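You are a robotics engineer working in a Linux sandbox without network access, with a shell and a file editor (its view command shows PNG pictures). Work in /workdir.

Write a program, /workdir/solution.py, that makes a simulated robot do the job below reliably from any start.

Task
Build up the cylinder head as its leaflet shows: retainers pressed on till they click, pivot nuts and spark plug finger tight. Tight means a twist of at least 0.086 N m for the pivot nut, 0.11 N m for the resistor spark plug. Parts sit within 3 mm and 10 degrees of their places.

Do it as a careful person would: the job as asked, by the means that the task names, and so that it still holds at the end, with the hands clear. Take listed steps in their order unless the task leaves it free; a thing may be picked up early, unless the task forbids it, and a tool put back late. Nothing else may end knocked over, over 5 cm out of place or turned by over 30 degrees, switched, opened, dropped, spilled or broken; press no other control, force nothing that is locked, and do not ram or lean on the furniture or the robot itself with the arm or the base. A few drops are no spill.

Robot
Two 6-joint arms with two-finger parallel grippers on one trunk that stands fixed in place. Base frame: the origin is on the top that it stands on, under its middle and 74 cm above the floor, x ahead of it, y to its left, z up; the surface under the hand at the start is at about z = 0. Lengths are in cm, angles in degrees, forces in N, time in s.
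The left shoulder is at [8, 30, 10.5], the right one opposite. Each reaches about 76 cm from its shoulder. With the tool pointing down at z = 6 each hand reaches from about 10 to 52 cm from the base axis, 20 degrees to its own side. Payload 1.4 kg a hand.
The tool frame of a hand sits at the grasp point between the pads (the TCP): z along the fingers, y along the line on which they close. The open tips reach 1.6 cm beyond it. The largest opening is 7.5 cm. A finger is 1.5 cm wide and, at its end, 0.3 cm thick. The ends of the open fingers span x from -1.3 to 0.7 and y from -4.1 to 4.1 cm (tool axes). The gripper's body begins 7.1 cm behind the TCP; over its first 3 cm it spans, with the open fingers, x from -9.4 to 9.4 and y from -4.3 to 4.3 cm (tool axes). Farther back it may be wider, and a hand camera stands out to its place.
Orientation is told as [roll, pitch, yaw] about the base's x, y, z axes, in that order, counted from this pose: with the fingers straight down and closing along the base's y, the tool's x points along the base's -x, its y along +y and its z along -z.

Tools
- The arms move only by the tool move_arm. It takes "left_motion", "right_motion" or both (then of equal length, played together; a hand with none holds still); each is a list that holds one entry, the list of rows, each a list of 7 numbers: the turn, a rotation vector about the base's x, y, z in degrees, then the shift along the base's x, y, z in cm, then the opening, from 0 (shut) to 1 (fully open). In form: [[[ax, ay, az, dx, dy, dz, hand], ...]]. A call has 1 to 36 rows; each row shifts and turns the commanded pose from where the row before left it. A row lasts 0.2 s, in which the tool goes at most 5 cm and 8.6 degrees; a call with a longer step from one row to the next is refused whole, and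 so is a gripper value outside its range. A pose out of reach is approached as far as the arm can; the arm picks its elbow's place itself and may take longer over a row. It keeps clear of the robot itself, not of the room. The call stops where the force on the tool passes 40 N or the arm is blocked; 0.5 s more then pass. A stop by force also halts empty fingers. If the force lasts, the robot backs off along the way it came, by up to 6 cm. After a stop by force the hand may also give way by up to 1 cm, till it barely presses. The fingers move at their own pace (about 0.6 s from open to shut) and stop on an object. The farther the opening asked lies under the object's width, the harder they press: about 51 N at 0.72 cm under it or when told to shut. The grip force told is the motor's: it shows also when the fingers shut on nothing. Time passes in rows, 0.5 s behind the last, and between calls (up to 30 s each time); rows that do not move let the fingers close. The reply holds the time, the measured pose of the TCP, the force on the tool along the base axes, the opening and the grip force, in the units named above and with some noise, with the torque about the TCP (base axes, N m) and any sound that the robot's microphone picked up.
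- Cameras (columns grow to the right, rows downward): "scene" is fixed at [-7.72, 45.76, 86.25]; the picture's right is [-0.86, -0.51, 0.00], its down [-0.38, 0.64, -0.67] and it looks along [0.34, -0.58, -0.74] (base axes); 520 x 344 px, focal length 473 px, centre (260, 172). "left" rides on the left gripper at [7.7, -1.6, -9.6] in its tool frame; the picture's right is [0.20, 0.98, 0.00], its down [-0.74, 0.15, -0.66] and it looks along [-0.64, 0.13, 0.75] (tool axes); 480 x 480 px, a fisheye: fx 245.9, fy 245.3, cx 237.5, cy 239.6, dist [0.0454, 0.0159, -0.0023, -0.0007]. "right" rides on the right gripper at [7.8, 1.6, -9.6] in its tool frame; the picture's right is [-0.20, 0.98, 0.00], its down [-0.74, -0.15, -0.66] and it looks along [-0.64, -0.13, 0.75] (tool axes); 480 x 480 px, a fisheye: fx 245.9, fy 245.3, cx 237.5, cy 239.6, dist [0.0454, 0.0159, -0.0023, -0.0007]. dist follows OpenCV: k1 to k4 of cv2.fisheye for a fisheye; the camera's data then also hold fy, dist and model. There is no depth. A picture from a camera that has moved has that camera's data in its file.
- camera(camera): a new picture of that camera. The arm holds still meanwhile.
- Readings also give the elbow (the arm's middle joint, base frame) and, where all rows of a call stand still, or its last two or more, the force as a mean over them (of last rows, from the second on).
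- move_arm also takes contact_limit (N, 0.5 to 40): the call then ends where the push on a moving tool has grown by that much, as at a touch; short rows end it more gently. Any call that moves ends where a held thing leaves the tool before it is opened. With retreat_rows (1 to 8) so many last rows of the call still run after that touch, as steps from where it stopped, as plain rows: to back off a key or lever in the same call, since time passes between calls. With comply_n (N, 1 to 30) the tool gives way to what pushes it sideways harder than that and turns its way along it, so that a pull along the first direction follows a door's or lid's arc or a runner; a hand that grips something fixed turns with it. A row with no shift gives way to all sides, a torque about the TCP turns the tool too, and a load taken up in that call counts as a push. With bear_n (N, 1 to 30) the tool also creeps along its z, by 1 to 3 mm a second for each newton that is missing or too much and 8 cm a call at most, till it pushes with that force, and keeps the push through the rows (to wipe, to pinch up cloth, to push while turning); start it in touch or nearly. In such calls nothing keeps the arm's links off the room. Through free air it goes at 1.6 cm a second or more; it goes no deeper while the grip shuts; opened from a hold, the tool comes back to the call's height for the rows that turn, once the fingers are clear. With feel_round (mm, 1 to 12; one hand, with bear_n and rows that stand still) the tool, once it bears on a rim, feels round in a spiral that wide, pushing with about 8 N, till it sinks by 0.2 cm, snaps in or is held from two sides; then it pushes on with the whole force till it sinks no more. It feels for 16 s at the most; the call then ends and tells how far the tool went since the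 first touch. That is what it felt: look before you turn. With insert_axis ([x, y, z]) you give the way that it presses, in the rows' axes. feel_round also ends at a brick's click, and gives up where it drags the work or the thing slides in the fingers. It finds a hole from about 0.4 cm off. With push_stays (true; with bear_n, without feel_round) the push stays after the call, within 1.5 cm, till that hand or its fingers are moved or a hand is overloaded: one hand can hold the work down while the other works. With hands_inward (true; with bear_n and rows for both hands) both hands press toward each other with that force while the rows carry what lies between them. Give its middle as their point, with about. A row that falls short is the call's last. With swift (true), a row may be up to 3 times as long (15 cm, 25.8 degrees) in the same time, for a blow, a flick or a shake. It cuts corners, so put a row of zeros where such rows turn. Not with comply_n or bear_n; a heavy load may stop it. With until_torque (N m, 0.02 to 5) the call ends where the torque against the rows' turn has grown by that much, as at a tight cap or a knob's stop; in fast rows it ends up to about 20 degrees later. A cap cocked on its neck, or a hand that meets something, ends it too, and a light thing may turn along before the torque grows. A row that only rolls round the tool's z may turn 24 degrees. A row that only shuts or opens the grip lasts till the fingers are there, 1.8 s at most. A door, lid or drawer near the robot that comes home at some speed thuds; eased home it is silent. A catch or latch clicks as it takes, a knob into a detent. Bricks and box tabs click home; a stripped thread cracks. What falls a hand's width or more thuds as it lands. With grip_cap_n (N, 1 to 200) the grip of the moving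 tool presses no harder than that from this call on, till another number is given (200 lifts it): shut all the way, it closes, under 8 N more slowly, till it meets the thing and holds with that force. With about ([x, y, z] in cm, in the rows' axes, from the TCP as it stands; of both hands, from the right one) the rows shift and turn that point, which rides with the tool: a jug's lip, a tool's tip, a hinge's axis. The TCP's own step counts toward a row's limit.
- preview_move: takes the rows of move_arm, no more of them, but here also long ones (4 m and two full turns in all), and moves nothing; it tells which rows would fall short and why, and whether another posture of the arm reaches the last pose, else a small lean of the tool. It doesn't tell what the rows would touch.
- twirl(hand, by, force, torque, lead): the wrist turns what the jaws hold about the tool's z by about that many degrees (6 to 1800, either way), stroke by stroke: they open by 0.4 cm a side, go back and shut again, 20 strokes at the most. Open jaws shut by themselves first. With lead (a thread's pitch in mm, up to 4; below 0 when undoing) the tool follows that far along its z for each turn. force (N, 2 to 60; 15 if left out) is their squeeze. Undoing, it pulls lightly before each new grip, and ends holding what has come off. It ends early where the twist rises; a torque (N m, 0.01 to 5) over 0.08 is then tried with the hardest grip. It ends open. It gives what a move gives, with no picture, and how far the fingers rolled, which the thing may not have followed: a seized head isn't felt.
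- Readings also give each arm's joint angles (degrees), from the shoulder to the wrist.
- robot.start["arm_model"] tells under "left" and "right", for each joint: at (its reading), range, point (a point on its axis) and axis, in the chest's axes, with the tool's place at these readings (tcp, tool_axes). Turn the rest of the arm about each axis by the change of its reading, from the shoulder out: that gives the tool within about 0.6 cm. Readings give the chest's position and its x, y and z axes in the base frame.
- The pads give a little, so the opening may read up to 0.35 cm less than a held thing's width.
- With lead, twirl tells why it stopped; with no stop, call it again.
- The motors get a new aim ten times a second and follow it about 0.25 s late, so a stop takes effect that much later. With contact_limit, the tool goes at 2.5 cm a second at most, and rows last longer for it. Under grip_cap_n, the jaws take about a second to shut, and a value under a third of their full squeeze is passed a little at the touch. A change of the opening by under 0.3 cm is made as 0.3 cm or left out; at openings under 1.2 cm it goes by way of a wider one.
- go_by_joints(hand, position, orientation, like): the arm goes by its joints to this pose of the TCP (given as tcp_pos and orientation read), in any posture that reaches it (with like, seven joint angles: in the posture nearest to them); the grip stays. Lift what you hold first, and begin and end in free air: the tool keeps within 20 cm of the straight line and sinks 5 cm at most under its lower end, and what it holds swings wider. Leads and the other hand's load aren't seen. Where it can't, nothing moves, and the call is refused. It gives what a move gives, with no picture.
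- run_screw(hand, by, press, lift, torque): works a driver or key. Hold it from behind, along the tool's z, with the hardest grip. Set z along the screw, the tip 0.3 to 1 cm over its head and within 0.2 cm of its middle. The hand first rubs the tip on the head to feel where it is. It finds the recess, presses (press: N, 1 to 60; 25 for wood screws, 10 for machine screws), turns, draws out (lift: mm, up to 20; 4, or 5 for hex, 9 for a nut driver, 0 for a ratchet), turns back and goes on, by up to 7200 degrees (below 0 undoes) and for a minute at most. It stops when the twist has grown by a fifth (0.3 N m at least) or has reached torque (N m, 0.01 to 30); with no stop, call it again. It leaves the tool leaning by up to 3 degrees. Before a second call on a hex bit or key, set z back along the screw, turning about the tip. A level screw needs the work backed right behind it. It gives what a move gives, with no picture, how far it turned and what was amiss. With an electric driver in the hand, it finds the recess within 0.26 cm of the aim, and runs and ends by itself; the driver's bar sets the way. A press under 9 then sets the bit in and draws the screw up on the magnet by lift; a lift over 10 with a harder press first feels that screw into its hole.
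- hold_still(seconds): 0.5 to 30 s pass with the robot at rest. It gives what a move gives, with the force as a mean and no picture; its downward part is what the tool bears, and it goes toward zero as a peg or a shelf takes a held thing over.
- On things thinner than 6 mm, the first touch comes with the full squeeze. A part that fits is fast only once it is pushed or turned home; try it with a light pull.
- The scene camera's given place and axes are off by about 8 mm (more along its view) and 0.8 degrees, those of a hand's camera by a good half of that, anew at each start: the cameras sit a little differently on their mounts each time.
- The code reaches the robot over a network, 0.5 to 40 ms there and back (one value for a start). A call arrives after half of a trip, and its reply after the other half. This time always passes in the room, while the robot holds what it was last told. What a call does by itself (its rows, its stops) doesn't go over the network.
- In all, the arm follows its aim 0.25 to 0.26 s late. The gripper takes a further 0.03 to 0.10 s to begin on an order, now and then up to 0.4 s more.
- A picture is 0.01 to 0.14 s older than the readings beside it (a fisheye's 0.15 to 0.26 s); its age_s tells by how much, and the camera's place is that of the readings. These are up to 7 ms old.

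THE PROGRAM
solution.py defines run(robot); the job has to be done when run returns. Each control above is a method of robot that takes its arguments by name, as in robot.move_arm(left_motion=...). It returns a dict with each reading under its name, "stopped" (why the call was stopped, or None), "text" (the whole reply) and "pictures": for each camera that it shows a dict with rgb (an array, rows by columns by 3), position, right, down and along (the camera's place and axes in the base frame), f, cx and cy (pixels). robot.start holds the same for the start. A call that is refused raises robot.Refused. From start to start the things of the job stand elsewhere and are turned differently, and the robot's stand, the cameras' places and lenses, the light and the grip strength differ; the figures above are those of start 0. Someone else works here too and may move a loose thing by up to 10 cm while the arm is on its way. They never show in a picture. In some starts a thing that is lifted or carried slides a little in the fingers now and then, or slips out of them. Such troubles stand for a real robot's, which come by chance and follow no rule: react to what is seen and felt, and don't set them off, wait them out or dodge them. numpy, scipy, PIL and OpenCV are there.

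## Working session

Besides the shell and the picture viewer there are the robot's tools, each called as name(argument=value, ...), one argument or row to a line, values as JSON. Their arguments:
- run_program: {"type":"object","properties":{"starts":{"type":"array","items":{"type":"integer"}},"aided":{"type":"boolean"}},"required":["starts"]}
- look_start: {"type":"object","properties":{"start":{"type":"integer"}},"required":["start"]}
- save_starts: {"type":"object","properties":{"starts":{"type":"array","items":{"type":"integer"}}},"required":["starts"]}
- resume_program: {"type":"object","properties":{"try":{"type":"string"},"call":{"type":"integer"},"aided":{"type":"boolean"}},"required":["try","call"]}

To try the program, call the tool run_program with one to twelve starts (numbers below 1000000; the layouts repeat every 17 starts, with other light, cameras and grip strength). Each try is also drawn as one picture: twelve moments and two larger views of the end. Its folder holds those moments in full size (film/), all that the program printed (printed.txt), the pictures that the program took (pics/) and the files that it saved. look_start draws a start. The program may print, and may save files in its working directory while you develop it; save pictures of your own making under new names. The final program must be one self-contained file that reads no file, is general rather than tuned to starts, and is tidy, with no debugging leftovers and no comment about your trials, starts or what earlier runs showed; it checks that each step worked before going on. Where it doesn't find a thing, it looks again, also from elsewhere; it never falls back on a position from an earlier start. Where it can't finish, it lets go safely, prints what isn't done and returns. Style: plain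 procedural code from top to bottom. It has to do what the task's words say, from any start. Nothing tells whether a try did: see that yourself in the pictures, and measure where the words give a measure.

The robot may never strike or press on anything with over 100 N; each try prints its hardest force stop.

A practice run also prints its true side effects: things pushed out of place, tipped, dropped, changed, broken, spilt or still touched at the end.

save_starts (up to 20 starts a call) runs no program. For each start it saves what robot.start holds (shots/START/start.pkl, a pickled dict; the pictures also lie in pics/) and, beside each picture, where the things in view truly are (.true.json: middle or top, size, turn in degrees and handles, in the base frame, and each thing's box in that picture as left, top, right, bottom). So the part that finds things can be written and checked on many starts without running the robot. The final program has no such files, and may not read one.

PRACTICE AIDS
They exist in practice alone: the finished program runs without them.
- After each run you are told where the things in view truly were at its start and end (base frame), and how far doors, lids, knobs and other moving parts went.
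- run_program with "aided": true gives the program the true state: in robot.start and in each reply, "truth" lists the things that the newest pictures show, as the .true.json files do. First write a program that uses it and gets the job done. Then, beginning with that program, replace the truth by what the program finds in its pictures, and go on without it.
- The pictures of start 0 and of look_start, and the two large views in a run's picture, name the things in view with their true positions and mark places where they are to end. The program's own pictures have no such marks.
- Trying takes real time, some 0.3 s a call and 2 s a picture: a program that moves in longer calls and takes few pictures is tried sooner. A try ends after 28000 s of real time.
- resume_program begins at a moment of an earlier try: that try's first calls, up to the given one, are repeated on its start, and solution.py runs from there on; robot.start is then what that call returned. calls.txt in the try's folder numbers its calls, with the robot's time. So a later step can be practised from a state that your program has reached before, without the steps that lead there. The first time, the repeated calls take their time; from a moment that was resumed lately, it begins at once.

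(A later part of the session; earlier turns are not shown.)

```bash
cd /workdir && cat src/a_base.py src/b_shapes.py
```

```text
"""Builds up the cylinder head as its leaflet shows.

Lengths are in cm and angles in degrees. A pose is a 4 x 4 matrix.
"""
from functools import lru_cache
from itertools import product

import cv2
import numpy as np
from numpy.linalg import inv, norm
from scipy.spatial import ConvexHull, cKDTree

HANDS = ("left", "right")
JOB = {}
ARM = {}
THINGS = []


# ---------------------------------------------------------------- poses

def at(x=0.0, y=0.0, z=0.0):
    pose = np.tile(np.eye(4), np.broadcast(x, y, z).shape + (1, 1))
    pose[..., 0, 3], pose[..., 1, 3], pose[..., 2, 3] = x, y, z
    return pose


def about(axis, angle):
    i, j = (axis + 1) % 3, (axis + 2) % 3
    cos, sin = np.cos(np.radians(angle)), np.sin(np.radians(angle))
    pose = np.tile(np.eye(4), np.shape(angle) + (1, 1))
    pose[..., i, i], pose[..., i, j], pose[..., j, i], pose[..., j, j] = cos, -sin, sin, cos
    return pose


def rx(angle):
    return about(0, angle)


def ry(angle):
    return about(1, angle)


def rz(angle):
    return about(2, angle)


def from_step(step):
    """The pose of a shift and a rotation vector."""
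    pose = at(*step[:3])
    pose[:3, :3] = cv2.Rodrigues(np.radians(step[3:]))[0]
    return pose


def to_step(pose):
    return np.r_[pose[:3, 3], np.degrees(cv2.Rodrigues(pose[:3, :3].copy())[0][:, 0])]


def from_axes(position, axes):
    u, _, v = np.linalg.svd(np.array(axes, float).T)
    pose = at(*position)
    pose[:3, :3] = u @ v
    return pose


def carry(pose, points):
    return np.asarray(points) @ pose[..., :3, :3].swapaxes(-1, -2) + pose[..., None, :3, 3]


def unit(vectors):
    return vectors / (norm(vectors, axis=-1, keepdims=True) + 1e-12)


def thinned(points, gap):
    return points[np.unique((points / gap).round(), axis=0, return_index=True)[1]]


def between(start, end, count):
    """Poses along the straight way from start (left out) to end."""
    step = to_step(inv(start) @ end)
    return np.array([start @ from_step(step * k / count) for k in range(1, count + 1)])


def downward(yaw, lean=0.0):
    """Fingers down and leaning away from the camera's side by lean, the whole turned by yaw."""
    return rz(yaw) @ ry(180 - np.asarray(lean))


# ---------------------------------------------------------------- the arms' geometry

def learn_arm(hand, start):
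    """Reduces the arm's model to a base, three links in a plane and a wrist."""
    model, used = start["arm_model"][hand], [0, 1, 3, 4, 5, 6]
    chest = np.array(start["chest position"])
    points, axes = np.array(model["point"])[used] + chest, unit(np.array(model["axis"])[used])
    tool = from_axes(model["tcp"] + chest, model["tool_axes"])
    wrist = points[4] + axes[4] * np.linalg.lstsq(np.c_[axes[4], -axes[5]], points[5] - points[4], rcond=None)[0][0]
    outward = unit(np.array([axes[1, 1], -axes[1, 0]]))
    plane = np.array([[(p[:2] - points[0, :2]) @ outward, p[2]] for p in (*points[1:4], wrist)])
    arm = ARM[hand] = dict(base=points[0, :2], shoulder=plane[0], links=norm(np.diff(plane, axis=0), axis=1),
                           tip=at(*carry(inv(tool), [wrist])[0] * -1), grip=1.0, held=None, shunned=[])
    sign = np.sign([axes[0, 2], 1, 1, 1, axes[4] @ np.r_[outward, 0], axes[5] @ tool[:3, 2]])
    limits = read_joints(hand, tool)[:, None] + sign[:, None] * (np.array(model["range"]) - np.c_[model["at"]])[used]
    arm["limits"] = np.sort(limits, axis=1)


def read_pose(hand, joints):
    """The tool's pose as the robot reckons it from its joints."""
    arm, joints = ARM[hand], np.asarray(joints)
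    slopes = np.cumsum(joints[..., 1:4], axis=-1)
    out = arm["shoulder"][0] + np.sin(np.radians(slopes)) @ arm["links"]
    up = arm["shoulder"][1] + np.cos(np.radians(slopes)) @ arm["links"]
    return (at(*arm["base"]) @ rz(joints[..., 0]) @ at(out, 0, up) @ ry(slopes[..., 2])
            @ rx(-joints[..., 4]) @ rz(joints[..., 5]) @ arm["tip"])


def read_joints(hand, pose):
    """The inverse of read_pose; not a number where the pose is too far."""
    arm = ARM[hand]
    wrist = at(*-arm["base"]) @ pose @ inv(arm["tip"])
    yaw = np.arctan2(wrist[..., 1, 3], wrist[..., 0, 3])
    wrist = rz(-np.degrees(yaw)) @ wrist
    slope = np.arctan2(wrist[..., 0, 2], wrist[..., 2, 2]) % (2 * np.pi)
    level = ry(-np.degrees(slope)) @ wrist
    upper, fore, last = arm["links"]
    out = wrist[..., 0, 3] - last * np.sin(slope) - arm["shoulder"][0]
    up = wrist[..., 2, 3] - last * np.cos(slope) - arm["shoulder"][1]
    cos = (out ** 2 + up ** 2 - upper ** 2 - fore ** 2) / (2 * upper * fore)
    elbow = np.arccos(np.where(abs(cos) < 1, cos, np.nan))
    shoulder = np.arctan2(out, up) - np.arctan2(fore * np.sin(elbow), upper + fore * np.cos(elbow))
    return np.degrees(np.stack([yaw, shoulder, elbow, slope - shoulder - elbow, np.arcsin(wrist[..., 1, 2].clip(-1, 1)),
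                                np.arctan2(-level[..., 0, 1], level[..., 0, 0])], axis=-1))


def errors_of(hand, state):
    """An arm's joint offsets, base error and tool error in the calibration's state."""
    own = state[18 * HANDS.index(hand):]
    base = at(*ARM[hand]["base"])
    return own[:6], base @ from_step(own[6:12]) @ inv(base), from_step(own[12:18])


def true_pose(hand, joints, state=None):
    offsets, base, tool = errors_of(hand, JOB["state"] if state is None else state)
    return base @ read_pose(hand, joints + offsets) @ tool


def joints_for(hand, pose):
    offsets, base, tool = errors_of(hand, JOB["state"])
    return read_joints(hand, inv(base) @ pose @ inv(tool)) - offsets


def leeway(hand, joints):
    """How far the joints are from the nearest of their limits, and the wrist from passing over the base's axis."""
    arm = ARM[hand]
    out = arm["shoulder"][0] + np.sin(np.radians(np.cumsum(joints[..., 1:4], axis=-1))) @ arm["links"]
    room = np.minimum(joints - arm["limits"][:, 0], arm["limits"][:, 1] - joints).min(axis=-1)
    return np.nan_to_num(np.minimum(room, 4 * (out - 2.5)), nan=-99)


def within_limits(hand, joints):
    return np.clip(joints, ARM[hand]["limits"][:, 0] + 0.2, ARM[hand]["limits"][:, 1] - 0.2)


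def other_than(hand):
    return HANDS[hand == "left"]


def joints_now(hand):
    roll, pitch, yaw = JOB["reply"][hand + "_orientation"]
    return read_joints(hand, at(*JOB["reply"][hand + "_tcp_pos"]) @ rz(yaw) @ ry(pitch) @ rx(roll) @ ry(180))


def tool_now(hand):
    return true_pose(hand, joints_now(hand))


def width_now(hand):
    return JOB["reply"][hand + "_grip_width"]


def head_pose(state=None):
    x, y, yaw = (JOB["state"] if state is None else state)[36:]
    return at(x, y) @ rz(yaw)


def calibrate(misfit, weight):
    """Takes one more measurement into the estimate of both arms' errors and the head's place."""
    before, state = JOB["state"], JOB["state"].copy()
    for _ in range(3):
        now = misfit(state)
        slope = np.array([misfit(state + 1e-3 * e) - now for e in np.eye(len(state))]).T * 1e3
        known = JOB["known"] + slope.T @ weight @ slope
        state = state - np.linalg.solve(known, slope.T @ weight @ now + JOB["known"] @ (state - before))
    JOB.update(state=state, known=known)


# ---------------------------------------------------------------- shapes

UNSEEN, ANY, DARK, GREY, STEEL, BRASS, PALE = range(7)
DECK = 8.42
STUD_TOP = 13.94
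SIDES = (-2.1, 2.1)
VALVE_X, ROD_X, PLUG_X = -2.5, 2.0, -7.2
ROD_LENGTH = 11.5
PITCH = 0.125
ROD_HOLES = (-2.2, 2.2)
MOUNT = {
    "left": from_axes([7.8, -1.6, -9.65], [[0.203, 0.979, 0], [-0.738, 0.153, -0.657], [-0.643, 0.133, 0.754]]),
    "right": from_axes([7.8, 1.6, -9.65], [[-0.203, 0.979, 0], [-0.738, -0.153, -0.657], [-0.643, -0.133, 0.754]]),
}


def ring(radius, z, x=0.0, y=0.0, corners=20):
    angle = np.arange(corners) * 2 * np.pi / corners
    return np.c_[x + radius * np.cos(angle), y + radius * np.sin(angle), np.full(corners, z)]


def drum(radius, low, high, x=0.0, y=0.0, corners=20):
    return np.r_[ring(radius, low, x, y, corners), ring(radius, high, x, y, corners)]


def block(x0, x1, y0, y1, z0, z1):
    return np.array([[x, y, z] for x in (x0, x1) for y in (y0, y1) for z in (z0, z1)], float)


def rounded(x0, x1, half, radius, z):
    centres = [(x1 - radius, half - radius), (x0 + radius, half - radius),
               (x0 + radius, radius - half), (x1 - radius, radius - half)]
    return np.concatenate([np.roll(ring(radius, z, x, y, 24), -6 * k, axis=0)[:7] for k, (x, y) in enumerate(centres)])


def shape(solids, loops=()):
    """Convex solids (corners, look of the outline, look of the creases) and flat loops (corners, look)."""
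    ends, normals, looks, owners, planes = [], [], [], [], []
    for owner, (corners, outline, crease) in enumerate(solids):
        hull = ConvexHull(corners)
        for i, neighbours in enumerate(hull.neighbors):
            for k, j in enumerate(neighbours):
                bend = hull.equations[i, :3] @ hull.equations[j, :3]
                if j > i and bend < 0.99999:
                    ends.append(corners[np.delete(hull.simplices[i], k)])
                    normals.append(hull.equations[[i, j], :3])
                    looks.append([outline, crease if bend < 0.75 else UNSEEN])
                    owners.append(owner)
        planes.append(hull.equations[np.unique(hull.equations.round(5), axis=0, return_index=True)[1]])
    for corners, look in loops:
        normal = unit(np.cross(corners[1] - corners[0], corners[len(corners) // 2] - corners[0]))
        for pair in zip(corners, np.roll(corners, -1, axis=0)):
            ends.append(pair)
            normals.append([normal, normal])
            looks.append([UNSEEN, look])
            owners.append(-1)
    dots = np.concatenate([np.linspace(a, b, int(norm(b - a) / 0.5) + 2) for a, b in ends])
    middle = (dots.min(axis=0) + dots.max(axis=0)) / 2
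    return dict(ends=np.array(ends), normals=np.array(normals), looks=np.array(looks), owners=np.array(owners),
                planes=np.concatenate(planes), firsts=np.cumsum([0] + [len(p) for p in planes[:-1]]),
                outlines=np.array([solid[1] for solid in solids]), corners=np.concatenate([s[0] for s in solids]),
                dots=thinned(dots, 0.45),
                splits=np.cumsum([len(solid[0]) for solid in solids[:-1]], dtype=int),
                middle=middle, radius=norm(dots - middle, axis=1).max())


def distances_to(form, points):
    """About how far each point is outside a shape; below zero inside it."""
    depths = points @ form["planes"][:, :3].T + form["planes"][:, 3]
    return np.maximum.reduceat(depths, form["firsts"], axis=1).min(axis=1)


def head_shape():
    """Origin on the table between the studs, x toward the holes for the push rods."""
    top = rounded(-8.8, 4.4, 5.5, 1.4, DECK)
    solids = [(np.r_[top, top - [0, 0, 0.25]], UNSEEN, UNSEEN),
              (np.r_[rounded(-8.7, 4.3, 5.4, 1.4, DECK - 0.1), rounded(-8.7, 4.3, 5.4, 1.4, 2.4)], UNSEEN, UNSEEN),
              (block(-9.15, 5.1, -6.55, 6.55, 0, 1), GREY, UNSEEN)]
    loops = [(top, GREY), (ring(0.71, DECK, PLUG_X), DARK), (ring(1.3, DECK, PLUG_X, corners=28), ANY),
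             (rounded(-4.19, 3.46, 4.18, 1, DECK + 0.45), ANY), (rounded(-4.61, 3.88, 4.6, 1.42, DECK + 0.45), ANY)]
    for y in SIDES:
        solids += [(drum(0.58, DECK, 12.29, 0, y), DARK, UNSEEN), (drum(0.415, 12.29, STUD_TOP, 0, y), DARK, UNSEEN),
                   (drum(0.745, DECK, 9.09, VALVE_X, y), ANY, UNSEEN), (drum(0.3, DECK, 10.5, VALVE_X, y), ANY, UNSEEN),
                   (drum(0.26, 10.5, 12.31, VALVE_X, y), ANY, UNSEEN)]
        loops.append((ring(0.418, DECK, ROD_X, y), DARK))
    return shape(solids, loops)


def guide_shape():
    """Origin between the holes for the studs, x toward the channel."""
    solids = [(block(-0.96, 0.965, -3.31, 3.31, 0, 0.21), BRASS, UNSEEN),
              (block(0.965, 3.035, -3.31, 3.31, 1.36, 1.61), BRASS, ANY),
              (block(0.965, 1.165, -3.31, 3.31, 0, 1.36), BRASS, UNSEEN),
              (block(2.835, 3.035, -3.31, 3.31, 0, 1.36), BRASS, UNSEEN)]
    return shape(solids, [loop for y in SIDES for loop in ((ring(0.64, 0.21, 0, y), ANY), (ring(0.376, 1.61, ROD_X, y), DARK),
                                                            (ring(0.64, 0, 0, y)[::-1], ANY), (ring(0.376, 1.36, ROD_X, y)[::-1], ANY))])


def rocker_shape():
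    """Origin under the hole, x toward the dome for the push rod."""
    half = np.r_[ring(0.88, 0, ROD_X, corners=16)[:5], [[-1.2, 0.92, 0], [-3.06, 0.62, 0]]]
    plate = np.r_[half, half * [1, -1, 1]]
    wall = np.array([[x, y, z] for y in (0.78, 0.9)
                     for x, z in ((-1.09, 0.76), (-1.09, 1.38), (-0.72, 1.69), (0.76, 1.69), (2.01, 1.07), (2.01, 0.76))])
    lug = block(-2.95, -1.92, 0.38, 0.62, 0, 0.49)
    solids = [np.r_[plate + [0, 0, 0.49], plate + [0, 0, 0.76]], wall, wall * [1, -1, 1], lug, lug * [1, -1, 1],
              np.r_[ring(0.57, 0.76, ROD_X), ring(0.43, 1.04, ROD_X), ring(0.17, 1.19, ROD_X)], drum(0.66, 0.1, 0.49, ROD_X)]
    pad = block(-3.03, -2.03, -0.45, 0.45, 0.79, 0.79)[[0, 4, 6, 2]]
    return shape([(corners, STEEL, UNSEEN) for corners in solids], [(ring(0.43, 0.76), DARK), (ring(0.43, 0.49)[::-1], DARK), (pad, ANY)])


def rod_shape():
    end = np.r_[ring(0.1, 0.02, corners=12), ring(0.23, 0.1, corners=12), ring(0.3, 0.3, corners=12)]
    return shape([(np.r_[end, [0, 0, ROD_LENGTH] - end], ANY, UNSEEN)])


@lru_cache(None)
def coil_shape(phase):
    """The gleam along a spring's wire: six turns, of which the outer ones are closed."""
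    turn = np.arange(0, 2161, 30)
    height = np.interp(turn, [0, 260, 400, 1760, 1900, 2160], [0.11, 0.23, 0.4, 2.6, 2.77, 2.89])
    cuts = carry(rz(turn + phase) @ at(1.03, 0, height) @ rx(90), ring(0.09, 0, corners=6))
    form = shape([(np.r_[first, last], PALE, UNSEEN) for first, last in zip(cuts, cuts[1:])])
    lengthwise = norm(form["ends"][:, 0] - form["ends"][:, 1], axis=1) > 0.3
    return dict(form, **{key: form[key][lengthwise] for key in ("ends", "normals", "looks", "owners")})


def leaflet_shape():
    """An easel of card; x points away from the reader."""
    corners = np.array([[x, y, z] for y in (-21.15, 21.15) for x, z in ((-9.62, 0.08), (5.2, 26.45), (9.6, 0))])
    form = shape([(corners, UNSEEN, UNSEEN)], [(corners[[0, 1, 4, 3]], GREY)])
    front = np.linspace(np.linspace(corners[0], corners[1], 20), np.linspace(corners[3], corners[4], 20), 29)
    return dict(form, dots=np.r_[form["dots"], front.reshape(-1, 3)])


SHAPES = {
    "head": head_shape(),
    "leaflet": leaflet_shape(),
    "shoulder": shape([(block(-3.6, 3.6, -10, 10, 0, 0.8), UNSEEN, UNSEEN), (drum(5.2, 0, 14), UNSEEN, UNSEEN),
                       (drum(7.4, 8, 16), UNSEEN, UNSEEN)]),
    "mast": shape([(drum(radius, low, high), UNSEEN, UNSEEN)
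                   for radius, low, high in ((5.4, 0, 3.5), (3.2, 0, 8), (5.2, 8, 50))]),
    "link": shape([(block(-4.5, 4.5, -4.5, 4.5, -4, 30), UNSEEN, UNSEEN)]),
    "stand": shape([(block(-1.6, 1.6, -8.4, 4.05, 0, 2.6), ANY, ANY), (block(-1.58, 1.58, -9.55, 5.2, 0, 0.1), ANY, UNSEEN)],
                   [(ring(0.37, 2.6, 0, y), DARK) for y in ROD_HOLES] + [(ring(0.7, 2.6, 0, -6.6), DARK)]),
    "guide": guide_shape(),
    "rocker": rocker_shape(),
    "rod": rod_shape(),
    "spring": shape([(drum(1.08, 0.03, 2.97), GREY, UNSEEN)]),
    "retainer": shape([(np.r_[drum(1.09, 0.54, 0.84), drum(1.03, 0.48, 0.9)], BRASS, UNSEEN), (drum(0.68, 0, 0.5), BRASS, UNSEEN)],
                      [(ring(0.35, 0.9), ANY), (ring(0.35, 0)[::-1], ANY)]),
    "nut": shape([(carry(rz(30), drum(0.866, 1.16, 2.36, corners=6)), BRASS, ANY),
                  (np.r_[ring(0.57, 0), drum(0.665, 0.3, 1.16)], BRASS, UNSEEN)],
                 [(ring(0.425, 0)[::-1], DARK), (ring(0.425, 2.36), DARK)]),
    "plug": shape([(drum(0.69, 0, 1.19), DARK, UNSEEN), (drum(1.015, 1.19, 1.95), ANY, UNSEEN),
                   (drum(1.03, 1.95, 3.05), UNSEEN, UNSEEN), (np.r_[ring(0.65, 3.05), ring(0.59, 6.38)], PALE, UNSEEN),
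                   (drum(0.23, 6.38, 7.3), ANY, UNSEEN)]),
}


@lru_cache(128)
def hand_shape(width):
    """The gripper in the tool's frame at an opening, with its camera."""
    def section(z, front, back, inner, outer, outer_back):
        return np.array([[front, inner, z], [front, outer, z], [back, inner, z], [back, outer_back, z]])

    tip, middle = section(1.455, 0.603, -0.575, 0.008, 0.289, 0.289), section(-0.943, 0.561, -2.654, 0.069, 0.707, 0.5)
    root = section(-5.1, 0.632, -6.469, 0.36, 2.339, 1.5)
    finger = [(np.r_[tip, middle], DARK), (np.r_[middle, root], DARK), (block(-6, 0.9, 0.1, 2.6, -7.4, -4.8), UNSEEN)]
    solids = [((corners + [0, width / 2, 0]) * [1, side, 1], look, UNSEEN) for side in (1, -1) for corners, look in finger]
    return shape(solids + [(block(-9.4, 0.6, -4.6, 4.6, -10, -6.6), UNSEEN, UNSEEN),
                           (drum(2.833, -17, -9.8, -4.4, corners=40), DARK, UNSEEN)])


# ---------------------------------------------------------------- the parts and their places

ROUND = np.arange(0, 360, 15)
X_AXIS, Y_AXIS, Z_AXIS = np.eye(3)[:, None]
RADIAL = ring(1, 0, corners=24)[:12]

# rests: how a part lies on the table, and how else it may lie after a fall. grips: where the pads meet it, the lines
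# on which they may close, the width and how far the pads' point lies beyond the tool's; the first grip is the one to
# fit it with. gates: the heights at which it may catch on its way down. seat: the height at which it is let go.
# shows: the share of its edges by which it is known to be there. twist: the torque at which it counts as tight.
# plain: by how much its usual rest is favoured in a picture merely for showing few lines.
PARTS = {
    "guide": dict(name="push rod guide", brass=True, places=[(0, 0)], turns=[0], force=35,
                  rests=[at(), at(z=1.61) @ rx(180), at(z=3.035) @ ry(90), at(z=0.73) @ ry(-144), *at(z=3.31) @ rx([90, -90])],
                  grips=[((1.9, 0, 1), Y_AXIS, 6.62, 0.9)] + [((2, y, 1.1), X_AXIS, 2.1, 0.9) for y in (-2.2, 0, 2.2)],
                  gates=(13.95, 12.35, 9.05), seat=8.45, shows=0.5),
    "spring": dict(name="valve spring", brass=False, places=[(VALVE_X, y) for y in SIDES], turns=ROUND, force=20,
                   rests=[at(), at(z=1.1) @ ry(90)], grips=[((0, 0, 2.1), RADIAL, 2.1, 0.9)],
                   gates=(12.3, 9.1), seat=8.45, shows=0.42, length=3),
    "retainer": dict(name="spring retainer", brass=True, places=[(VALVE_X, y) for y in SIDES], turns=ROUND, force=35,
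                     rests=[at(), at(z=0.9) @ rx(180), at(z=1.09) @ ry(90)], grips=[((0, 0, 0.7), RADIAL, 2.2, 1.15)],
                     gates=(12.3, 11.8), seat=11.2, shows=0.5, plain=0.14),
    "rod": dict(name="push rod", brass=False, places=[(ROD_X, y) for y in SIDES], turns=ROUND, force=35,
                rests=[at(z=0.3) @ ry(90)], grips=[((0, 0, 10.6), RADIAL, 0.6, 0.9), ((0, 0, 6.5), Y_AXIS, 0.6, 0.9)],
                gates=(10.05, 8.42, 4.6), seat=3.8, shows=0.55, length=ROD_LENGTH),
    "rocker": dict(name="rocker arm", brass=False, places=[(0, y) for y in SIDES], turns=[0], force=35,
                   rests=[at(), at(z=1.69) @ rx(180), *at(z=0.91) @ rx([90, -90]), *at(z=0.48) @ rx([54, -54])],
                   grips=[((0.2, 0, 1.1), Y_AXIS, 1.94, 0.9), ((1.7, 0, 0.75), Y_AXIS, 1.8, 0.9),
                          ((-1.5, 0, 0.7), Y_AXIS, 1.8, 0.9), ((-0.1, 0, 0.7), X_AXIS, 5.95, 0.9)],
                   gates=(13.8, 12.75), seat=12.1, shows=0.5),
    "nut": dict(name="pivot nut", brass=True, places=[(0, y) for y in SIDES], turns=ROUND, force=35,
                rests=[at(z=0.75) @ ry(90), at(), at(z=2.36) @ rx(180)],
                grips=[((0, 0, 1.75), RADIAL, 1.73, 1.15), ((0, 0, 1.18), Z_AXIS, 2.36, 1.15)],
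                gates=(14.0,), seat=13.5, shows=0.5, hexagon=1.85, tight=12.8, twist=0.14),
    "plug": dict(name="spark plug", brass=False, places=[(PLUG_X, 0)], turns=ROUND, force=35,
                 rests=[at(z=0.97) @ ry(90)], grips=[((0, 0, 2.5), Y_AXIS, 2.17, 1.0), ((0, 0, 4.4), Y_AXIS, 1.3, 1.0)],
                 gates=(8.42,), seat=7.8, shows=0.38, hexagon=2.6, tight=7.3, twist=0.18),
}
```

```bash
cd /workdir && cat src/c_see.py src/d_move.py
```

```text
# ---------------------------------------------------------------- fitting shapes to the hand cameras' pictures

def to_pixels(view, points):
    radius = np.hypot(points[:, 0], points[:, 1]) + 1e-12
    angle = np.arctan2(radius, points[:, 2]).clip(0, 1.9)
    bent = angle * np.polyval([*view["dist"][::-1], 1], angle ** 2)
    return points[:, :2] * (bent / radius)[:, None] * [view["f"], view["fy"]] + [view["cx"], view["cy"]]


def to_rays(view, pixels):
    flat = (np.asarray(pixels, float) - [view["cx"], view["cy"]]) / [view["f"], view["fy"]]
    angle = bent = norm(flat, axis=1)
    for _ in range(8):
        angle = bent / np.polyval([*view["dist"][::-1], 1], angle ** 2)
    return np.c_[unit(flat) * np.sin(angle)[:, None], np.cos(angle)]


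def in_picture(view, pixels):
    return (pixels > 4).all(axis=1) & (pixels < 475).all(axis=1) & (norm(pixels - [view["cx"], view["cy"]], axis=1) < 272)


def crossed(form, eye, points, grow=-0.02, far=1.0):
    """Which of a shape's solids lie on the line of sight to each point."""
    near = form["planes"][:, :3] @ eye + form["planes"][:, 3] - grow
    fall = near - (points @ form["planes"][:, :3].T + form["planes"][:, 3] - grow)
    cut = near / np.where(abs(fall) < 1e-9, 1e-9, fall)
    enter = np.maximum.reduceat(np.where(fall > 0, cut, np.where(near > 0, np.inf, 0)), form["firsts"], axis=1)
    leave = np.minimum.reduceat(np.where(fall < 0, cut, far), form["firsts"], axis=1)
    return enter < np.minimum(leave, far)


def unhidden(points, screens):
    """Which points (camera's frame) no screen hides. A screen is a shape, its pose and a margin."""
    free, rays = np.ones(len(points), bool), unit(points)
    for form, pose, margin in screens:
        back, middle = inv(pose), carry(pose, [form["middle"]])[0]
        near = free & (norm(middle - rays * (rays @ middle).clip(0)[:, None], axis=1) < form["radius"] + 2 * abs(margin))
        if near.any():
            free[near] = ~crossed(form, back[:3, 3], carry(back, points[near]), margin).any(axis=1)
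    return free


def edge_points(view, form, pose, screens, gap):
    """Points along the edges that a shape shows at a pose in the camera's frame, gap pixels apart."""
    eye, (first, last) = inv(pose)[:3, 3], form["ends"].swapaxes(0, 1)
    facing = np.einsum("ekj,ej->ek", form["normals"], eye - first) > 0
    outline = facing[:, 0] != facing[:, 1]
    looks = np.where(outline, form["looks"][:, 0], np.where(facing[:, 0], form["looks"][:, 1], UNSEEN))
    edges = np.flatnonzero(looks)
    lengths = norm(to_pixels(view, carry(pose, first[edges])) - to_pixels(view, carry(pose, last[edges])), axis=1) / gap
    marks = np.r_[0, np.cumsum(lengths)]
    along = np.arange(0.5, marks[-1])
    which = np.searchsorted(marks, along) - 1
    edges = edges[which]
    points = first[edges] + ((along - marks[which]) / lengths[which])[:, None] * (last - first)[edges]
    pixels = to_pixels(view, carry(pose, points))
    keep = in_picture(view, pixels) & unhidden(carry(pose, points), [(form, pose, -0.02), *screens])
    edges, points, pixels = edges[keep], points[keep], pixels[keep]
    ways = unit(last - first)[edges]
    normals = unit(to_pixels(view, carry(pose, points + 0.01 * ways)) - pixels)[:, ::-1] * [-1, 1]
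    outward = np.where(form["owners"][edges, None] < 0, np.cross(ways, form["normals"][edges, 0]), form["normals"][edges].sum(axis=1))
    normals *= np.sign(((to_pixels(view, carry(pose, points + 0.01 * outward)) - pixels) * normals).sum(axis=1) + 1e-12)[:, None]
    behind = crossed(form, eye, carry(inv(pose), to_rays(view, pixels + 0.8 * normals)), 0, 1e3)
    keep = ~((behind & (form["outlines"] == looks[edges, None])).any(axis=1) & outline[edges] & (looks[edges] != ANY))
    return dict(points=points[keep], pixels=pixels[keep], normals=normals[keep], looks=looks[edges][keep])


def edge_strength(view, edge, reach):
    """How much the picture resembles each point's edge, every half pixel along its normal."""
    steps = np.arange(-reach - 1, reach + 1.01, 0.5)
    colour = 0
    for side in (-1, 0, 1):
        spots = (edge["pixels"] + side * edge["normals"][:, ::-1] * [1, -1])[:, None] + steps[:, None] * edge["normals"][:, None]
        colour = colour + cv2.remap(view["image"], spots.astype(np.float32), None, cv2.INTER_LINEAR, borderMode=cv2.BORDER_REPLICATE) / 3
    rise, level = colour[:, 3:-1] - colour[:, 1:-3], (colour[:, 4:] + colour[:, :-4]) / 2 + 15
    lighter = rise.mean(axis=2) / level.mean(axis=2)
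    bluer = rise[..., 2] / level[..., 2] - rise[..., 0] / level[..., 0]
    looks = edge["looks"][:, None]
    dark, grey = lighter.clip(0), 2 * (-bluer).clip(0)
    strengths = {DARK: dark, GREY: grey, STEEL: np.hypot(0.6 * dark, grey), BRASS: np.hypot(2 * bluer.clip(0), 0.5 * lighter),
                 PALE: np.hypot((-rise[..., 2] / level[..., 2]).clip(0), grey)}
    return steps[2:-2], np.select([looks == look for look in strengths], list(strengths.values()), np.hypot(lighter, 2 * bluer))


def edge_peaks(steps, strength):
    before, middle, after = strength[:, :-2], strength[:, 1:-1], strength[:, 2:]
    peak = (middle > before) & (middle >= after) & (middle > 0.035)
    places = steps[1:-1] + 0.25 * (before - after) / np.where(peak, before - 2 * middle + after, -1)
    weights = np.where(peak, middle ** 2 / (middle ** 2 + 0.01), 0)
    best = np.argsort(-weights, axis=1)[:, :6]
    return np.take_along_axis(places, best, axis=1), np.take_along_axis(weights, best, axis=1)


def nearest_peak(places, weights, expected, blur):
    share = weights * np.exp(-0.5 * ((places - expected[:, None]) / blur) ** 2)
    total = share.sum(axis=1)
    return (share * places).sum(axis=1) / (total + 1e-9), total / (total + 0.15)


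def edge_slopes(view, pose, edge):
    """How the points move along their normals as the shape shifts and turns in its own frame."""
    seen = carry(pose, edge["points"])
    slopes = np.stack([((to_pixels(view, seen + 1e-3 * pose[:3, k]) - edge["pixels"]) * edge["normals"]).sum(axis=1)
                       for k in range(3)], axis=1) * 1e3
    return np.c_[slopes, np.radians(np.cross(edge["points"], slopes))]


def fit(view, form, pose, trust, screens=(), blurs=(4, 2, 1, 0.6), prior=None, gap=2.0, others=()):
    """Draws a shape (posed in the camera's frame) onto the picture's edges; trust weighs the prior pose.

    Others are further views, each with this camera's pose in its own frame and with its screens. Gives
    the pose, the share of its edges that were found, and the weight of what the pictures tell.
    """
    prior = pose if prior is None else prior
    for blur in blurs:
        found = []
        for picture, link, hiders in [(view, np.eye(4), screens), *others]:
            edge = edge_points(picture, form, link @ pose, hiders, gap)
            if len(edge["pixels"]) >= 8:
                found.append((*edge_peaks(*edge_strength(picture, edge, np.ceil(3 * blur + 1))), edge_slopes(picture, link @ pose, edge)))
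        if not found:
            return pose, 0.0, np.zeros((6, 6))
        *peaks, slopes = map(np.concatenate, zip(*found))
        home, step = to_step(inv(pose) @ prior), np.zeros(6)
        for _ in range(10):
            places, weights = nearest_peak(*peaks, slopes @ step, blur)
            weighted = slopes.T * weights / (4 * blur ** 2)
            step = np.linalg.solve(weighted @ slopes + trust, weighted @ places + trust @ home)
        pose = pose @ from_step(step)
    return pose, nearest_peak(*peaks, slopes @ step, 0.6)[1].mean(), weighted @ slopes


def evidence(views, form, pose):
    """How much the views, as fit takes them, speak for a pose: hidden edges count as if they were found by chance."""
    total = 0
    for weight, (view, link, screens) in zip((1,) if len(views) == 1 else (0.67, 1.33), views):
        edge = edge_points(view, form, link @ pose, [], 1.5)
        shown = unhidden(carry(link @ pose, edge["points"]), screens)
        if shown.sum() >= 8:
            found = nearest_peak(*edge_peaks(*edge_strength(view, edge, 3)), np.zeros(len(shown)), 0.6)[1]
            total += weight * (shown * (found - 0.55)).mean()
    return total


def likeness(view, form, pose, screens):
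    """How well the contrast in the picture follows all the lines that a shape shows at a pose, and no others."""
    loops, sharp = form["owners"] < 0, (form["normals"][:, 0] * form["normals"][:, 1]).sum(axis=1) < 0.75
    lines = edge_points(view, dict(form, looks=ANY * np.c_[~loops, sharp | loops]), pose, screens, 0.7)["pixels"]
    if len(lines) < 8:
        return 0.0
    around = np.argwhere(cv2.dilate(silhouette(view, form, pose).astype(np.uint8), np.ones((9, 9))))
    shade = np.log(cv2.GaussianBlur(view["image"], (0, 0), 0.7) + 15)
    contrast = np.hypot(cv2.Sobel(shade, -1, 1, 0), cv2.Sobel(shade, -1, 0, 1)).mean(axis=2)[tuple(around.T)]
    return np.corrcoef(np.exp(-0.5 * (cKDTree(lines).query(around[:, ::-1])[0] / 1.8) ** 2), contrast / (contrast + 0.25))[0, 1]


def shift_scores(view, edge, shifts):
    """How well the picture bears out the edges as they shift along their normals, for each row of shifts."""
    steps, strength = edge_strength(view, edge, int(abs(shifts).max()) + 2)
    strength = cv2.GaussianBlur((strength ** 2 / (strength ** 2 + 0.01)).astype(np.float32), (9, 1), 3)
    return strength[np.arange(len(strength)), ((shifts - steps[0]) * 2).round().astype(int)].mean(axis=1)


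def best_shifts(view, form, pose, screens, reach, count):
    """The scores and poses to which sliding the shape across the picture, by up to reach pixels, fits it best."""
    edge = edge_points(view, form, pose, screens, 3)
    if len(edge["pixels"]) < 8:
        return []
    grid = np.arange(-reach, reach + 0.1, 1.5)
    shifts = np.stack(np.meshgrid(grid, grid), axis=-1).reshape(-1, 2)
    scores, middle, found = shift_scores(view, edge, shifts @ edge["normals"].T), edge["pixels"].mean(axis=0), []
    for _ in range(count):
        shift = shifts[scores.argmax()]
        turn = np.degrees(np.cross(*to_rays(view, [middle, middle + shift])))
        found.append((scores.max(), from_step(np.r_[0, 0, 0, turn]) @ pose))
        scores[norm(shifts - shift, axis=1) < 6] = 0
    return found


def search(view, form, guesses, trust, screens, reach, blurs=(3, 2, 1, 0.6), count=3, gap=2.0):
    """The best fit of a shape within reach pixels of any of the guesses, as fit gives it."""
    starts = [(score, start, guess) for guess in guesses
              for score, start in (best_shifts(view, form, guess, screens, reach, count) if reach else [(0, guess)])]
    fits = [fit(view, form, start, trust, screens, blurs, guess, gap)
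            for _, start, guess in sorted(starts, key=lambda start: -start[0])[:count]]
    return max(fits, key=lambda result: result[1], default=(guesses[0], 0.0, np.zeros((6, 6))))


def within(*spreads):
    """The trust in a pose that may be off by so much along and about its own axes."""
    return np.diag(np.array(spreads, float) ** -2.0)


def trust_in(pose, *spreads):
    """The trust in a pose whose spreads are told along and about the axes of the frame that it is given in."""
    change = np.kron(np.eye(2), pose[:3, :3])
    change[:3, 3:] = np.radians(np.cross(pose[:3, 3], pose[:3, :3].T).T)
    return change.T @ within(*spreads) @ change


def view_of(hand, picture):
    other = other_than(hand)
    return dict(picture, hand=hand, image=picture["rgb"].astype(np.float32), joints=joints_now(hand), width=width_now(hand),
                other_joints=joints_now(other), other_width=width_now(other))


def look(hand):
    return view_of(hand, JOB["robot"].camera(camera=hand)["pictures"][hand])


def camera_of(view, state=None):
    return true_pose(view["hand"], view["joints"], state) @ ARM[view["hand"]]["mount"]


def find_mount(view):
    """Where the camera sits on its gripper, from a picture of the open fingers."""
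    guess = inv(MOUNT[view["hand"]])
    trust = trust_in(guess, 0.4, 0.4, 0.4, 0.3, 0.3, 0.3)
    return inv(fit(view, hand_shape(round(view["width"], 1)), guess, trust, blurs=(10, 7, 4, 2, 1, 0.6))[0])


def add_thing(kind, **facts):
    THINGS.append(dict(facts, kind=kind, shape=SHAPES[kind]))
    return THINGS[-1]


def things_of(kind):
    return [thing for thing in THINGS if thing["kind"] == kind]


def things_but(skip):
    return [thing for thing in THINGS if not any(thing is skipped for skipped in skip)]


def loose_things():
    return [thing for thing in THINGS if "merit" in thing and "on_head" not in thing]


def forget(thing):
    THINGS[:] = things_but([thing])


def middle_of(thing):
    return carry(place_of(thing), [thing["shape"]["middle"]])[0]


def place_of(thing):
    """A thing's pose in the room, or in the hand that holds it."""
    for hand in HANDS:
        if ARM[hand]["held"] is thing:
            return tool_now(hand) @ thing["in_hand"]
    return head_pose() @ thing["on_head"] if "on_head" in thing else thing["pose"]


def link_poses(hand, joints):
    shoulder = at(*ARM[hand]["base"]) @ rz(joints[0]) @ at(ARM[hand]["shoulder"][0], 0, ARM[hand]["shoulder"][1]) @ ry(joints[1])
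    return shoulder, shoulder @ at(z=ARM[hand]["links"][0]) @ ry(joints[2])


def screens_in(view, skip=(), margin=0.1):
    """All that may hide something in a view."""
    hand, other, back = view["hand"], other_than(view["hand"]), inv(camera_of(view))
    links = (*link_poses(other, view["other_joints"]), link_poses(hand, view["joints"])[0])
    return [(hand_shape(round(view["width"], 1)), inv(ARM[hand]["mount"]), 0.15 + margin / 4),
            (hand_shape(round(view["other_width"], 1)), back @ true_pose(other, view["other_joints"]), 0.1 + 1.5 * margin),
            *[(SHAPES["link"], back @ pose, margin) for pose in links],
            *[(thing["shape"], back @ place_of(thing), margin) for thing in things_but(skip)]]


def shown_share(view, form, pose, screens):
    """How much of a shape is in the picture and unhidden."""
    points = carry(pose, form["dots"])
    return (in_picture(view, to_pixels(view, points)) & unhidden(points, screens)).mean()


def learn_from(view, pose, told):
    """Calibrates the arm by the head's pose in its camera's frame."""
    weight = inv(inv(told + 1e-6 * np.eye(6)) + inv(within(0.08, 0.08, 0.08, 0.25, 0.25, 0.2)))
    calibrate(lambda state: to_step(inv(pose) @ inv(camera_of(view, state)) @ head_pose(state)), weight)


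def see_head(view, reaches=(4, 12), learn=False):
    """Notes where the head is by this arm's reckoning, seeking it within so many pixels. False if the view doesn't show it."""
    screens, guess, fits = screens_in(view, things_of("head")), inv(camera_of(view)) @ head_pose(), []
    for reach in reaches:
        if all(score < 0.6 for _, score, _ in fits):
            trust, blurs = trust_in(at(z=-10), *[0.035 * reach] * 3, *[0.12 * reach] * 3), (5, 3, 2, 1, 0.6)[2 * (reach < 10):]
            fits.append(search(view, SHAPES["head"], [guess], trust, screens, reach, blurs, gap=3))
    pose, score, told = max(fits, key=lambda result: result[1])
    if score > 0.55 and learn:
        learn_from(view, pose, told)
    ARM[view["hand"]]["head"] = camera_of(view) @ (pose if score > 0.45 else guess)
    return score > 0.55


# ---------------------------------------------------------------- moving

FRICTION = np.array([0.35, 0.55, 0.6, 0.45, 0.45, 0.38])
STIFFNESS = np.array([1.4, 1.4, 1.4, 0.17, 0.17, 0.17])  # N m a degree
FULL_OPENING = 7.5
CAMERA_BOX = shape([(carry(at(7.8, 0, -9.65) @ ry(-41), block(-1.9, 1.9, -3.5, 3.5, -3.4, 0.3)), UNSEEN, UNSEEN),
                    (block(0, 7, -2.5, 2.5, -13, -9.5), UNSEEN, UNSEEN)])


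def take_command(hand):
    """Makes the commanded pose a known one: where the tool is."""
    reply = JOB["reply"]
    ARM[hand].update(command=read_pose(hand, joints_now(hand)), adrift=False)
    try:
        JOB["reply"] = JOB["robot"].go_by_joints(hand=hand, position=reply[hand + "_tcp_pos"],
                                                 orientation=reply[hand + "_orientation"], like=reply[hand + "_joint angles"])
    except JOB["robot"].Refused:
        pass


def send(hand, commands, grips, **options):
    """Plays commanded poses as rows. False if the call was stopped."""
    arm, rows = ARM[hand], []
    for before, after, grip in zip([arm["command"], *commands], commands, grips):
        rows.append([*to_step(after @ inv(before))[3:], *(after - before)[:3, 3], grip])
    for first in range(0, len(rows), 36):
        part = np.array(rows[first:first + 36], float)
        try:
            reply = JOB["reply"] = JOB["robot"].move_arm(**{hand + "_motion": [part.tolist()]}, **options)
        except JOB["robot"].Refused:
            return False
        arm.update(command=commands[first + len(part) - 1], grip=part[-1, 6])
        JOB["clicks"] += any(sound in reply["text"].partition("heard:")[2] for sound in ("snap", "click"))
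        if "now the measured" in reply["text"]:
            arm.update(command=read_pose(hand, joints_now(hand)), adrift=True)
            return False
        if reply["stopped"] or "out of reach" in reply["text"]:
            take_command(hand)
            return False
    return True


def commands_for(hand, path):
    """Commanded poses that lead the joints along a path in spite of their friction."""
    arm, commands = ARM[hand], []
    before = joints_now(hand)
    lag = ((read_joints(hand, arm["command"]) - before) / FRICTION).clip(-1, 1)
    last = arm["command"]
    for joints in path:
        lag = (lag + (joints - before) / 0.2).clip(-1, 1)
        command, before = read_pose(hand, within_limits(hand, joints + FRICTION * lag)), joints
        step = to_step(inv(last) @ command)
        commands += list(between(last, command, int(max(norm(step[:3]) / 4.8, norm(step[3:]) / 8.4)) + 1))
        last = command
    return commands


def follow(hand, path, grip=None, **options):
    commands = commands_for(hand, [joints for joints in path if np.isfinite(joints).all()])
    return send(hand, commands + commands[-1:], [ARM[hand]["grip"] if grip is None else grip] * (len(commands) + 1), **options)


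def slide(hand, pose, step=1.0, **options):
    """Takes the tool to a pose along a straight line."""
    way = to_step(inv(tool_now(hand)) @ pose)
    path = joints_for(hand, between(tool_now(hand), pose, int(max(norm(way[:3]) / step, norm(way[3:]) / 6)) + 1))
    reached = np.cumprod(leeway(hand, path) > -3) > 0
    return reached.any() and follow(hand, path[reached], **options) and reached.all()


def lower(hand, depth):
    """Takes the commanded pose straight down, so that the tool keeps the line on which it has settled."""
    command = true_pose(hand, read_joints(hand, ARM[hand]["command"]))
    path = joints_for(hand, at(z=-np.r_[np.linspace(0, depth, int(abs(depth) / 0.35) + 2)[1:], depth]) @ command)
    path = within_limits(hand, path[np.cumprod(leeway(hand, path) > -3) > 0])
    return send(hand, read_pose(hand, path), [ARM[hand]["grip"]] * len(path))


def rise(hand, height):
    """Lifts the tool straight up, and takes the other arm away if that is in its way."""
    goal = at(z=height) @ tool_now(hand)
    for _ in range(3):
        slide(hand, goal)
        if (goal - tool_now(hand))[2, 3] < 0.8:
            return
        park(other_than(hand))


def set_grip(hand, width, rows=1, **options):
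    send(hand, [ARM[hand]["command"]] * (rows + 1), [np.clip(width / FULL_OPENING, 0, 1)] * (rows + 1), **options)


def sweep(hand, start, end):
    """The joints along the straight way between two postures, a third of a fast row apart."""
    poses = read_pose(hand, np.linspace(start, end, 9))
    steps = np.array([to_step(step) for step in inv(poses[:-1]) @ poses[1:]])
    count = 8 * max(norm(steps[:, :3], axis=1).max() / 1.2, norm(steps[:, 3:], axis=1).max() / 2.5)
    return np.linspace(start, end, int(count) + 2)[1:]


def arm_balls(hand, joints):
    """Centres of balls of 4 cm radius that cover an arm's links down to the wrist, and the motor that stands out there."""
    arm = ARM[hand]
    slopes = np.radians(np.cumsum(joints[..., 1:4], axis=-1))
    links = np.stack([np.sin(slopes), np.cos(slopes)], axis=-1) * arm["links"][:, None]
    shares = np.array([np.clip(t - np.arange(3), 0, 1) for t in np.r_[np.arange(0, 2.01, 0.125), 2.5, 3]])
    flat = arm["shoulder"] + shares @ links
    motor = flat[..., -1:, :] + unit(links[..., 2:, :]) @ [[-1.2, 7], [-7, -1.2]]
    flat = np.concatenate([flat, motor], axis=-2)
    return carry(at(*arm["base"]) @ rz(joints[..., 0]), np.insert(flat, 1, 0, axis=-1))


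def arm_dots(hand):
    """Points all round an arm, as far from it as the robot keeps its other arm."""
    dots = [ball + ring(5, z, corners=8) for ball in arm_balls(hand, joints_now(hand)) for z in (-3, 3)]
    dots += [carry(tool_now(hand), form["dots"]) for form in (hand_shape(round(width_now(hand), 1)), CAMERA_BOX)]
    dots = thinned(np.concatenate(dots), 2)
    return thinned(np.concatenate([dots + shift for shift in (*ring(3.5, 0, corners=6), (0, 0, -3.5), (0, 0, 0), (0, 0, 3.5))]), 1.5)


def room_for(hand, skip=(), drops=(0,)):
    """Points on all that this hand has to keep clear of, with the other arm lowered by each of the drops."""
    dots = [carry(place_of(thing), thing["shape"]["dots"]) for thing in things_but([ARM[hand]["held"], *skip])]
    return cKDTree(np.concatenate(dots + [arm_dots(other_than(hand)) - [0, 0, drop] for drop in drops]))


def forms_in_hand(hand, width):
    """The shapes that ride with the tool, with their poses in it."""
    thing = ARM[hand]["held"]
    return [(hand_shape(round(width, 1)), np.eye(4)), (CAMERA_BOX, np.eye(4))] + ([(thing["shape"], thing["in_hand"])] if thing else [])


def gap_at(hand, joints, room, width, loaded=True):
    """The gap between the room and the arm, with its load or without, up to 3 cm."""
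    tool, gap = true_pose(hand, joints), min(3, room.query(arm_balls(hand, joints)[7:])[0].min() - 4.5)
    for form, offset in forms_in_hand(hand, width)[:2 + loaded]:
        near = room.data[room.query_ball_point(carry(tool @ offset, [form["middle"]])[0], form["radius"] + 3)]
        near = carry(inv(tool @ offset), near)
        near = near[((near > form["corners"].min(axis=0) - 3) & (near < form["corners"].max(axis=0) + 3)).all(axis=1)]
        gap = distances_to(form, near).min(initial=gap)
    return gap


def height_at(hand, joints, width):
    """How high the lowest point of the hand and its load is."""
    corners = np.concatenate([carry(offset, form["corners"]) for form, offset in forms_in_hand(hand, width)])
    return carry(true_pose(hand, joints), corners)[..., 2].min(axis=-1)


def travel(hand, pose, width=None):
    """Takes the tool to a pose through free air, slowly where it is narrow. False if there is no way."""
    if ARM[hand]["adrift"]:
        take_command(hand)
    start, end, room = joints_now(hand), joints_for(hand, pose), room_for(hand)
    if leeway(hand, end) < 0.5:
        return False
    opening, ends = max(width_now(hand), width or 0), np.array([start, end])
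    end_gaps = np.array([[gap_at(hand, joints, room, opening) for joints in ends], height_at(hand, ends, opening) - JOB["floor"]])

    def free(path):
        away = norm(true_pose(hand, path)[:, None, :3, 3] - true_pose(hand, ends)[:, :3, 3], axis=2)
        gaps, heights = np.minimum(1.5, (end_gaps[:, None] - 0.2 + 0.12 * (away - 6).clip(0)).min(axis=2))
        return (leeway(hand, path).min() > min(leeway(hand, start), 0) - 1 and (height_at(hand, path, opening) > heights + JOB["floor"]).all()
                and all(gap_at(hand, path[k], room, opening) > gaps[k] for k in np.argsort(np.arange(len(path)) % 5)))

    routes = [[]] if free(sweep(hand, start, end)) else []
    vias = start + (end - start) * JOB["random"].uniform(-0.1, 1.1, (200, 1))
    vias += JOB["random"].normal([0, -12, -8, -8, 0, 0], [14, 14, 14, 14, 8, 10], vias.shape)
    lifted = [joints_for(hand, at(z=height) @ tool @ ry(-lean)) for tool in (tool_now(hand), pose)
              for height, lean in ((3, 0), (6, 0), (10, 0), (7, 10), (12, 15))]
    onward, back = [], []
    for via in sorted((via for via in (*lifted, *vias) if leeway(hand, via) > 2), key=lambda via: norm(via - start) + norm(end - via)):
        if routes or not free(via[None]):
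            continue
        reached, leads = free(sweep(hand, start, via)), free(sweep(hand, via, end))
        if reached and leads:
            routes = [[via]]
        elif reached:
            routes = [[via, other] for other in back[:4] if free(sweep(hand, via, other))]
            onward.append(via)
        elif leads:
            routes = [[other, via] for other in onward[:4] if free(sweep(hand, other, via))]
            back.append(via)
    if not routes:
        return False
    postures, path = [start, *routes[0], end], []
    for first, last in zip(postures, postures[1:]):
        path += [joints for k, joints in enumerate(sweep(hand, first, last)[:-1]) if k % 3 == 2 or gap_at(hand, joints, room, opening) < 2.5]
        path += [last]
    arrived = follow(hand, path, None if width is None else width / FULL_OPENING)
    if arrived and (norm(to_step(inv(tool_now(hand)) @ pose).reshape(2, 3), axis=1) > (2, 6)).any():
        take_command(hand)
        return False
    return arrived


def park(hand):
    """Takes an arm out of the way, to its own side."""
    for bearing in (50, 70, 25):
        pose = at(*ARM[hand]["base"]) @ rz(bearing if hand == "left" else -bearing) @ at(24, 0, 24) @ downward(0, 25)
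        if norm((pose - tool_now(hand))[:3, 3]) < 5 or travel(hand, pose):
            return


def settle(hand, pose, point=(0, 0, 0), tolerance=0.08, tries=5):
    """Brings a point that rides with the tool to where it is at this pose, and gives by how much it still misses.

    The joints stick, so each try backs off first.
    """
    aim = goal = joints_for(hand, pose)
    rising = 3 * np.nan_to_num(joints_for(hand, at(z=0.5) @ pose) - goal)[1:4]
    back = np.r_[1, rising * min(1, 5 / (abs(rising).max() + 1e-9)), 1.6, 1.6]
    for attempt in range(tries + 1):
        miss = norm((carry(pose, [point]) - carry(tool_now(hand), [point])) * [1, 1, 0.4])
        if miss < tolerance or attempt == tries or leeway(hand, goal) < -1:
            break
        if not follow(hand, [aim + back * share for share in (0.5, 1, 1, 0.75, 0.5, 0.25, 0)]):
            return np.inf
        aim = goal + (aim - goal + (goal - joints_now(hand)) * (0.8 if attempt == 0 else 0.5)).clip(-2, 2)
    return miss
```

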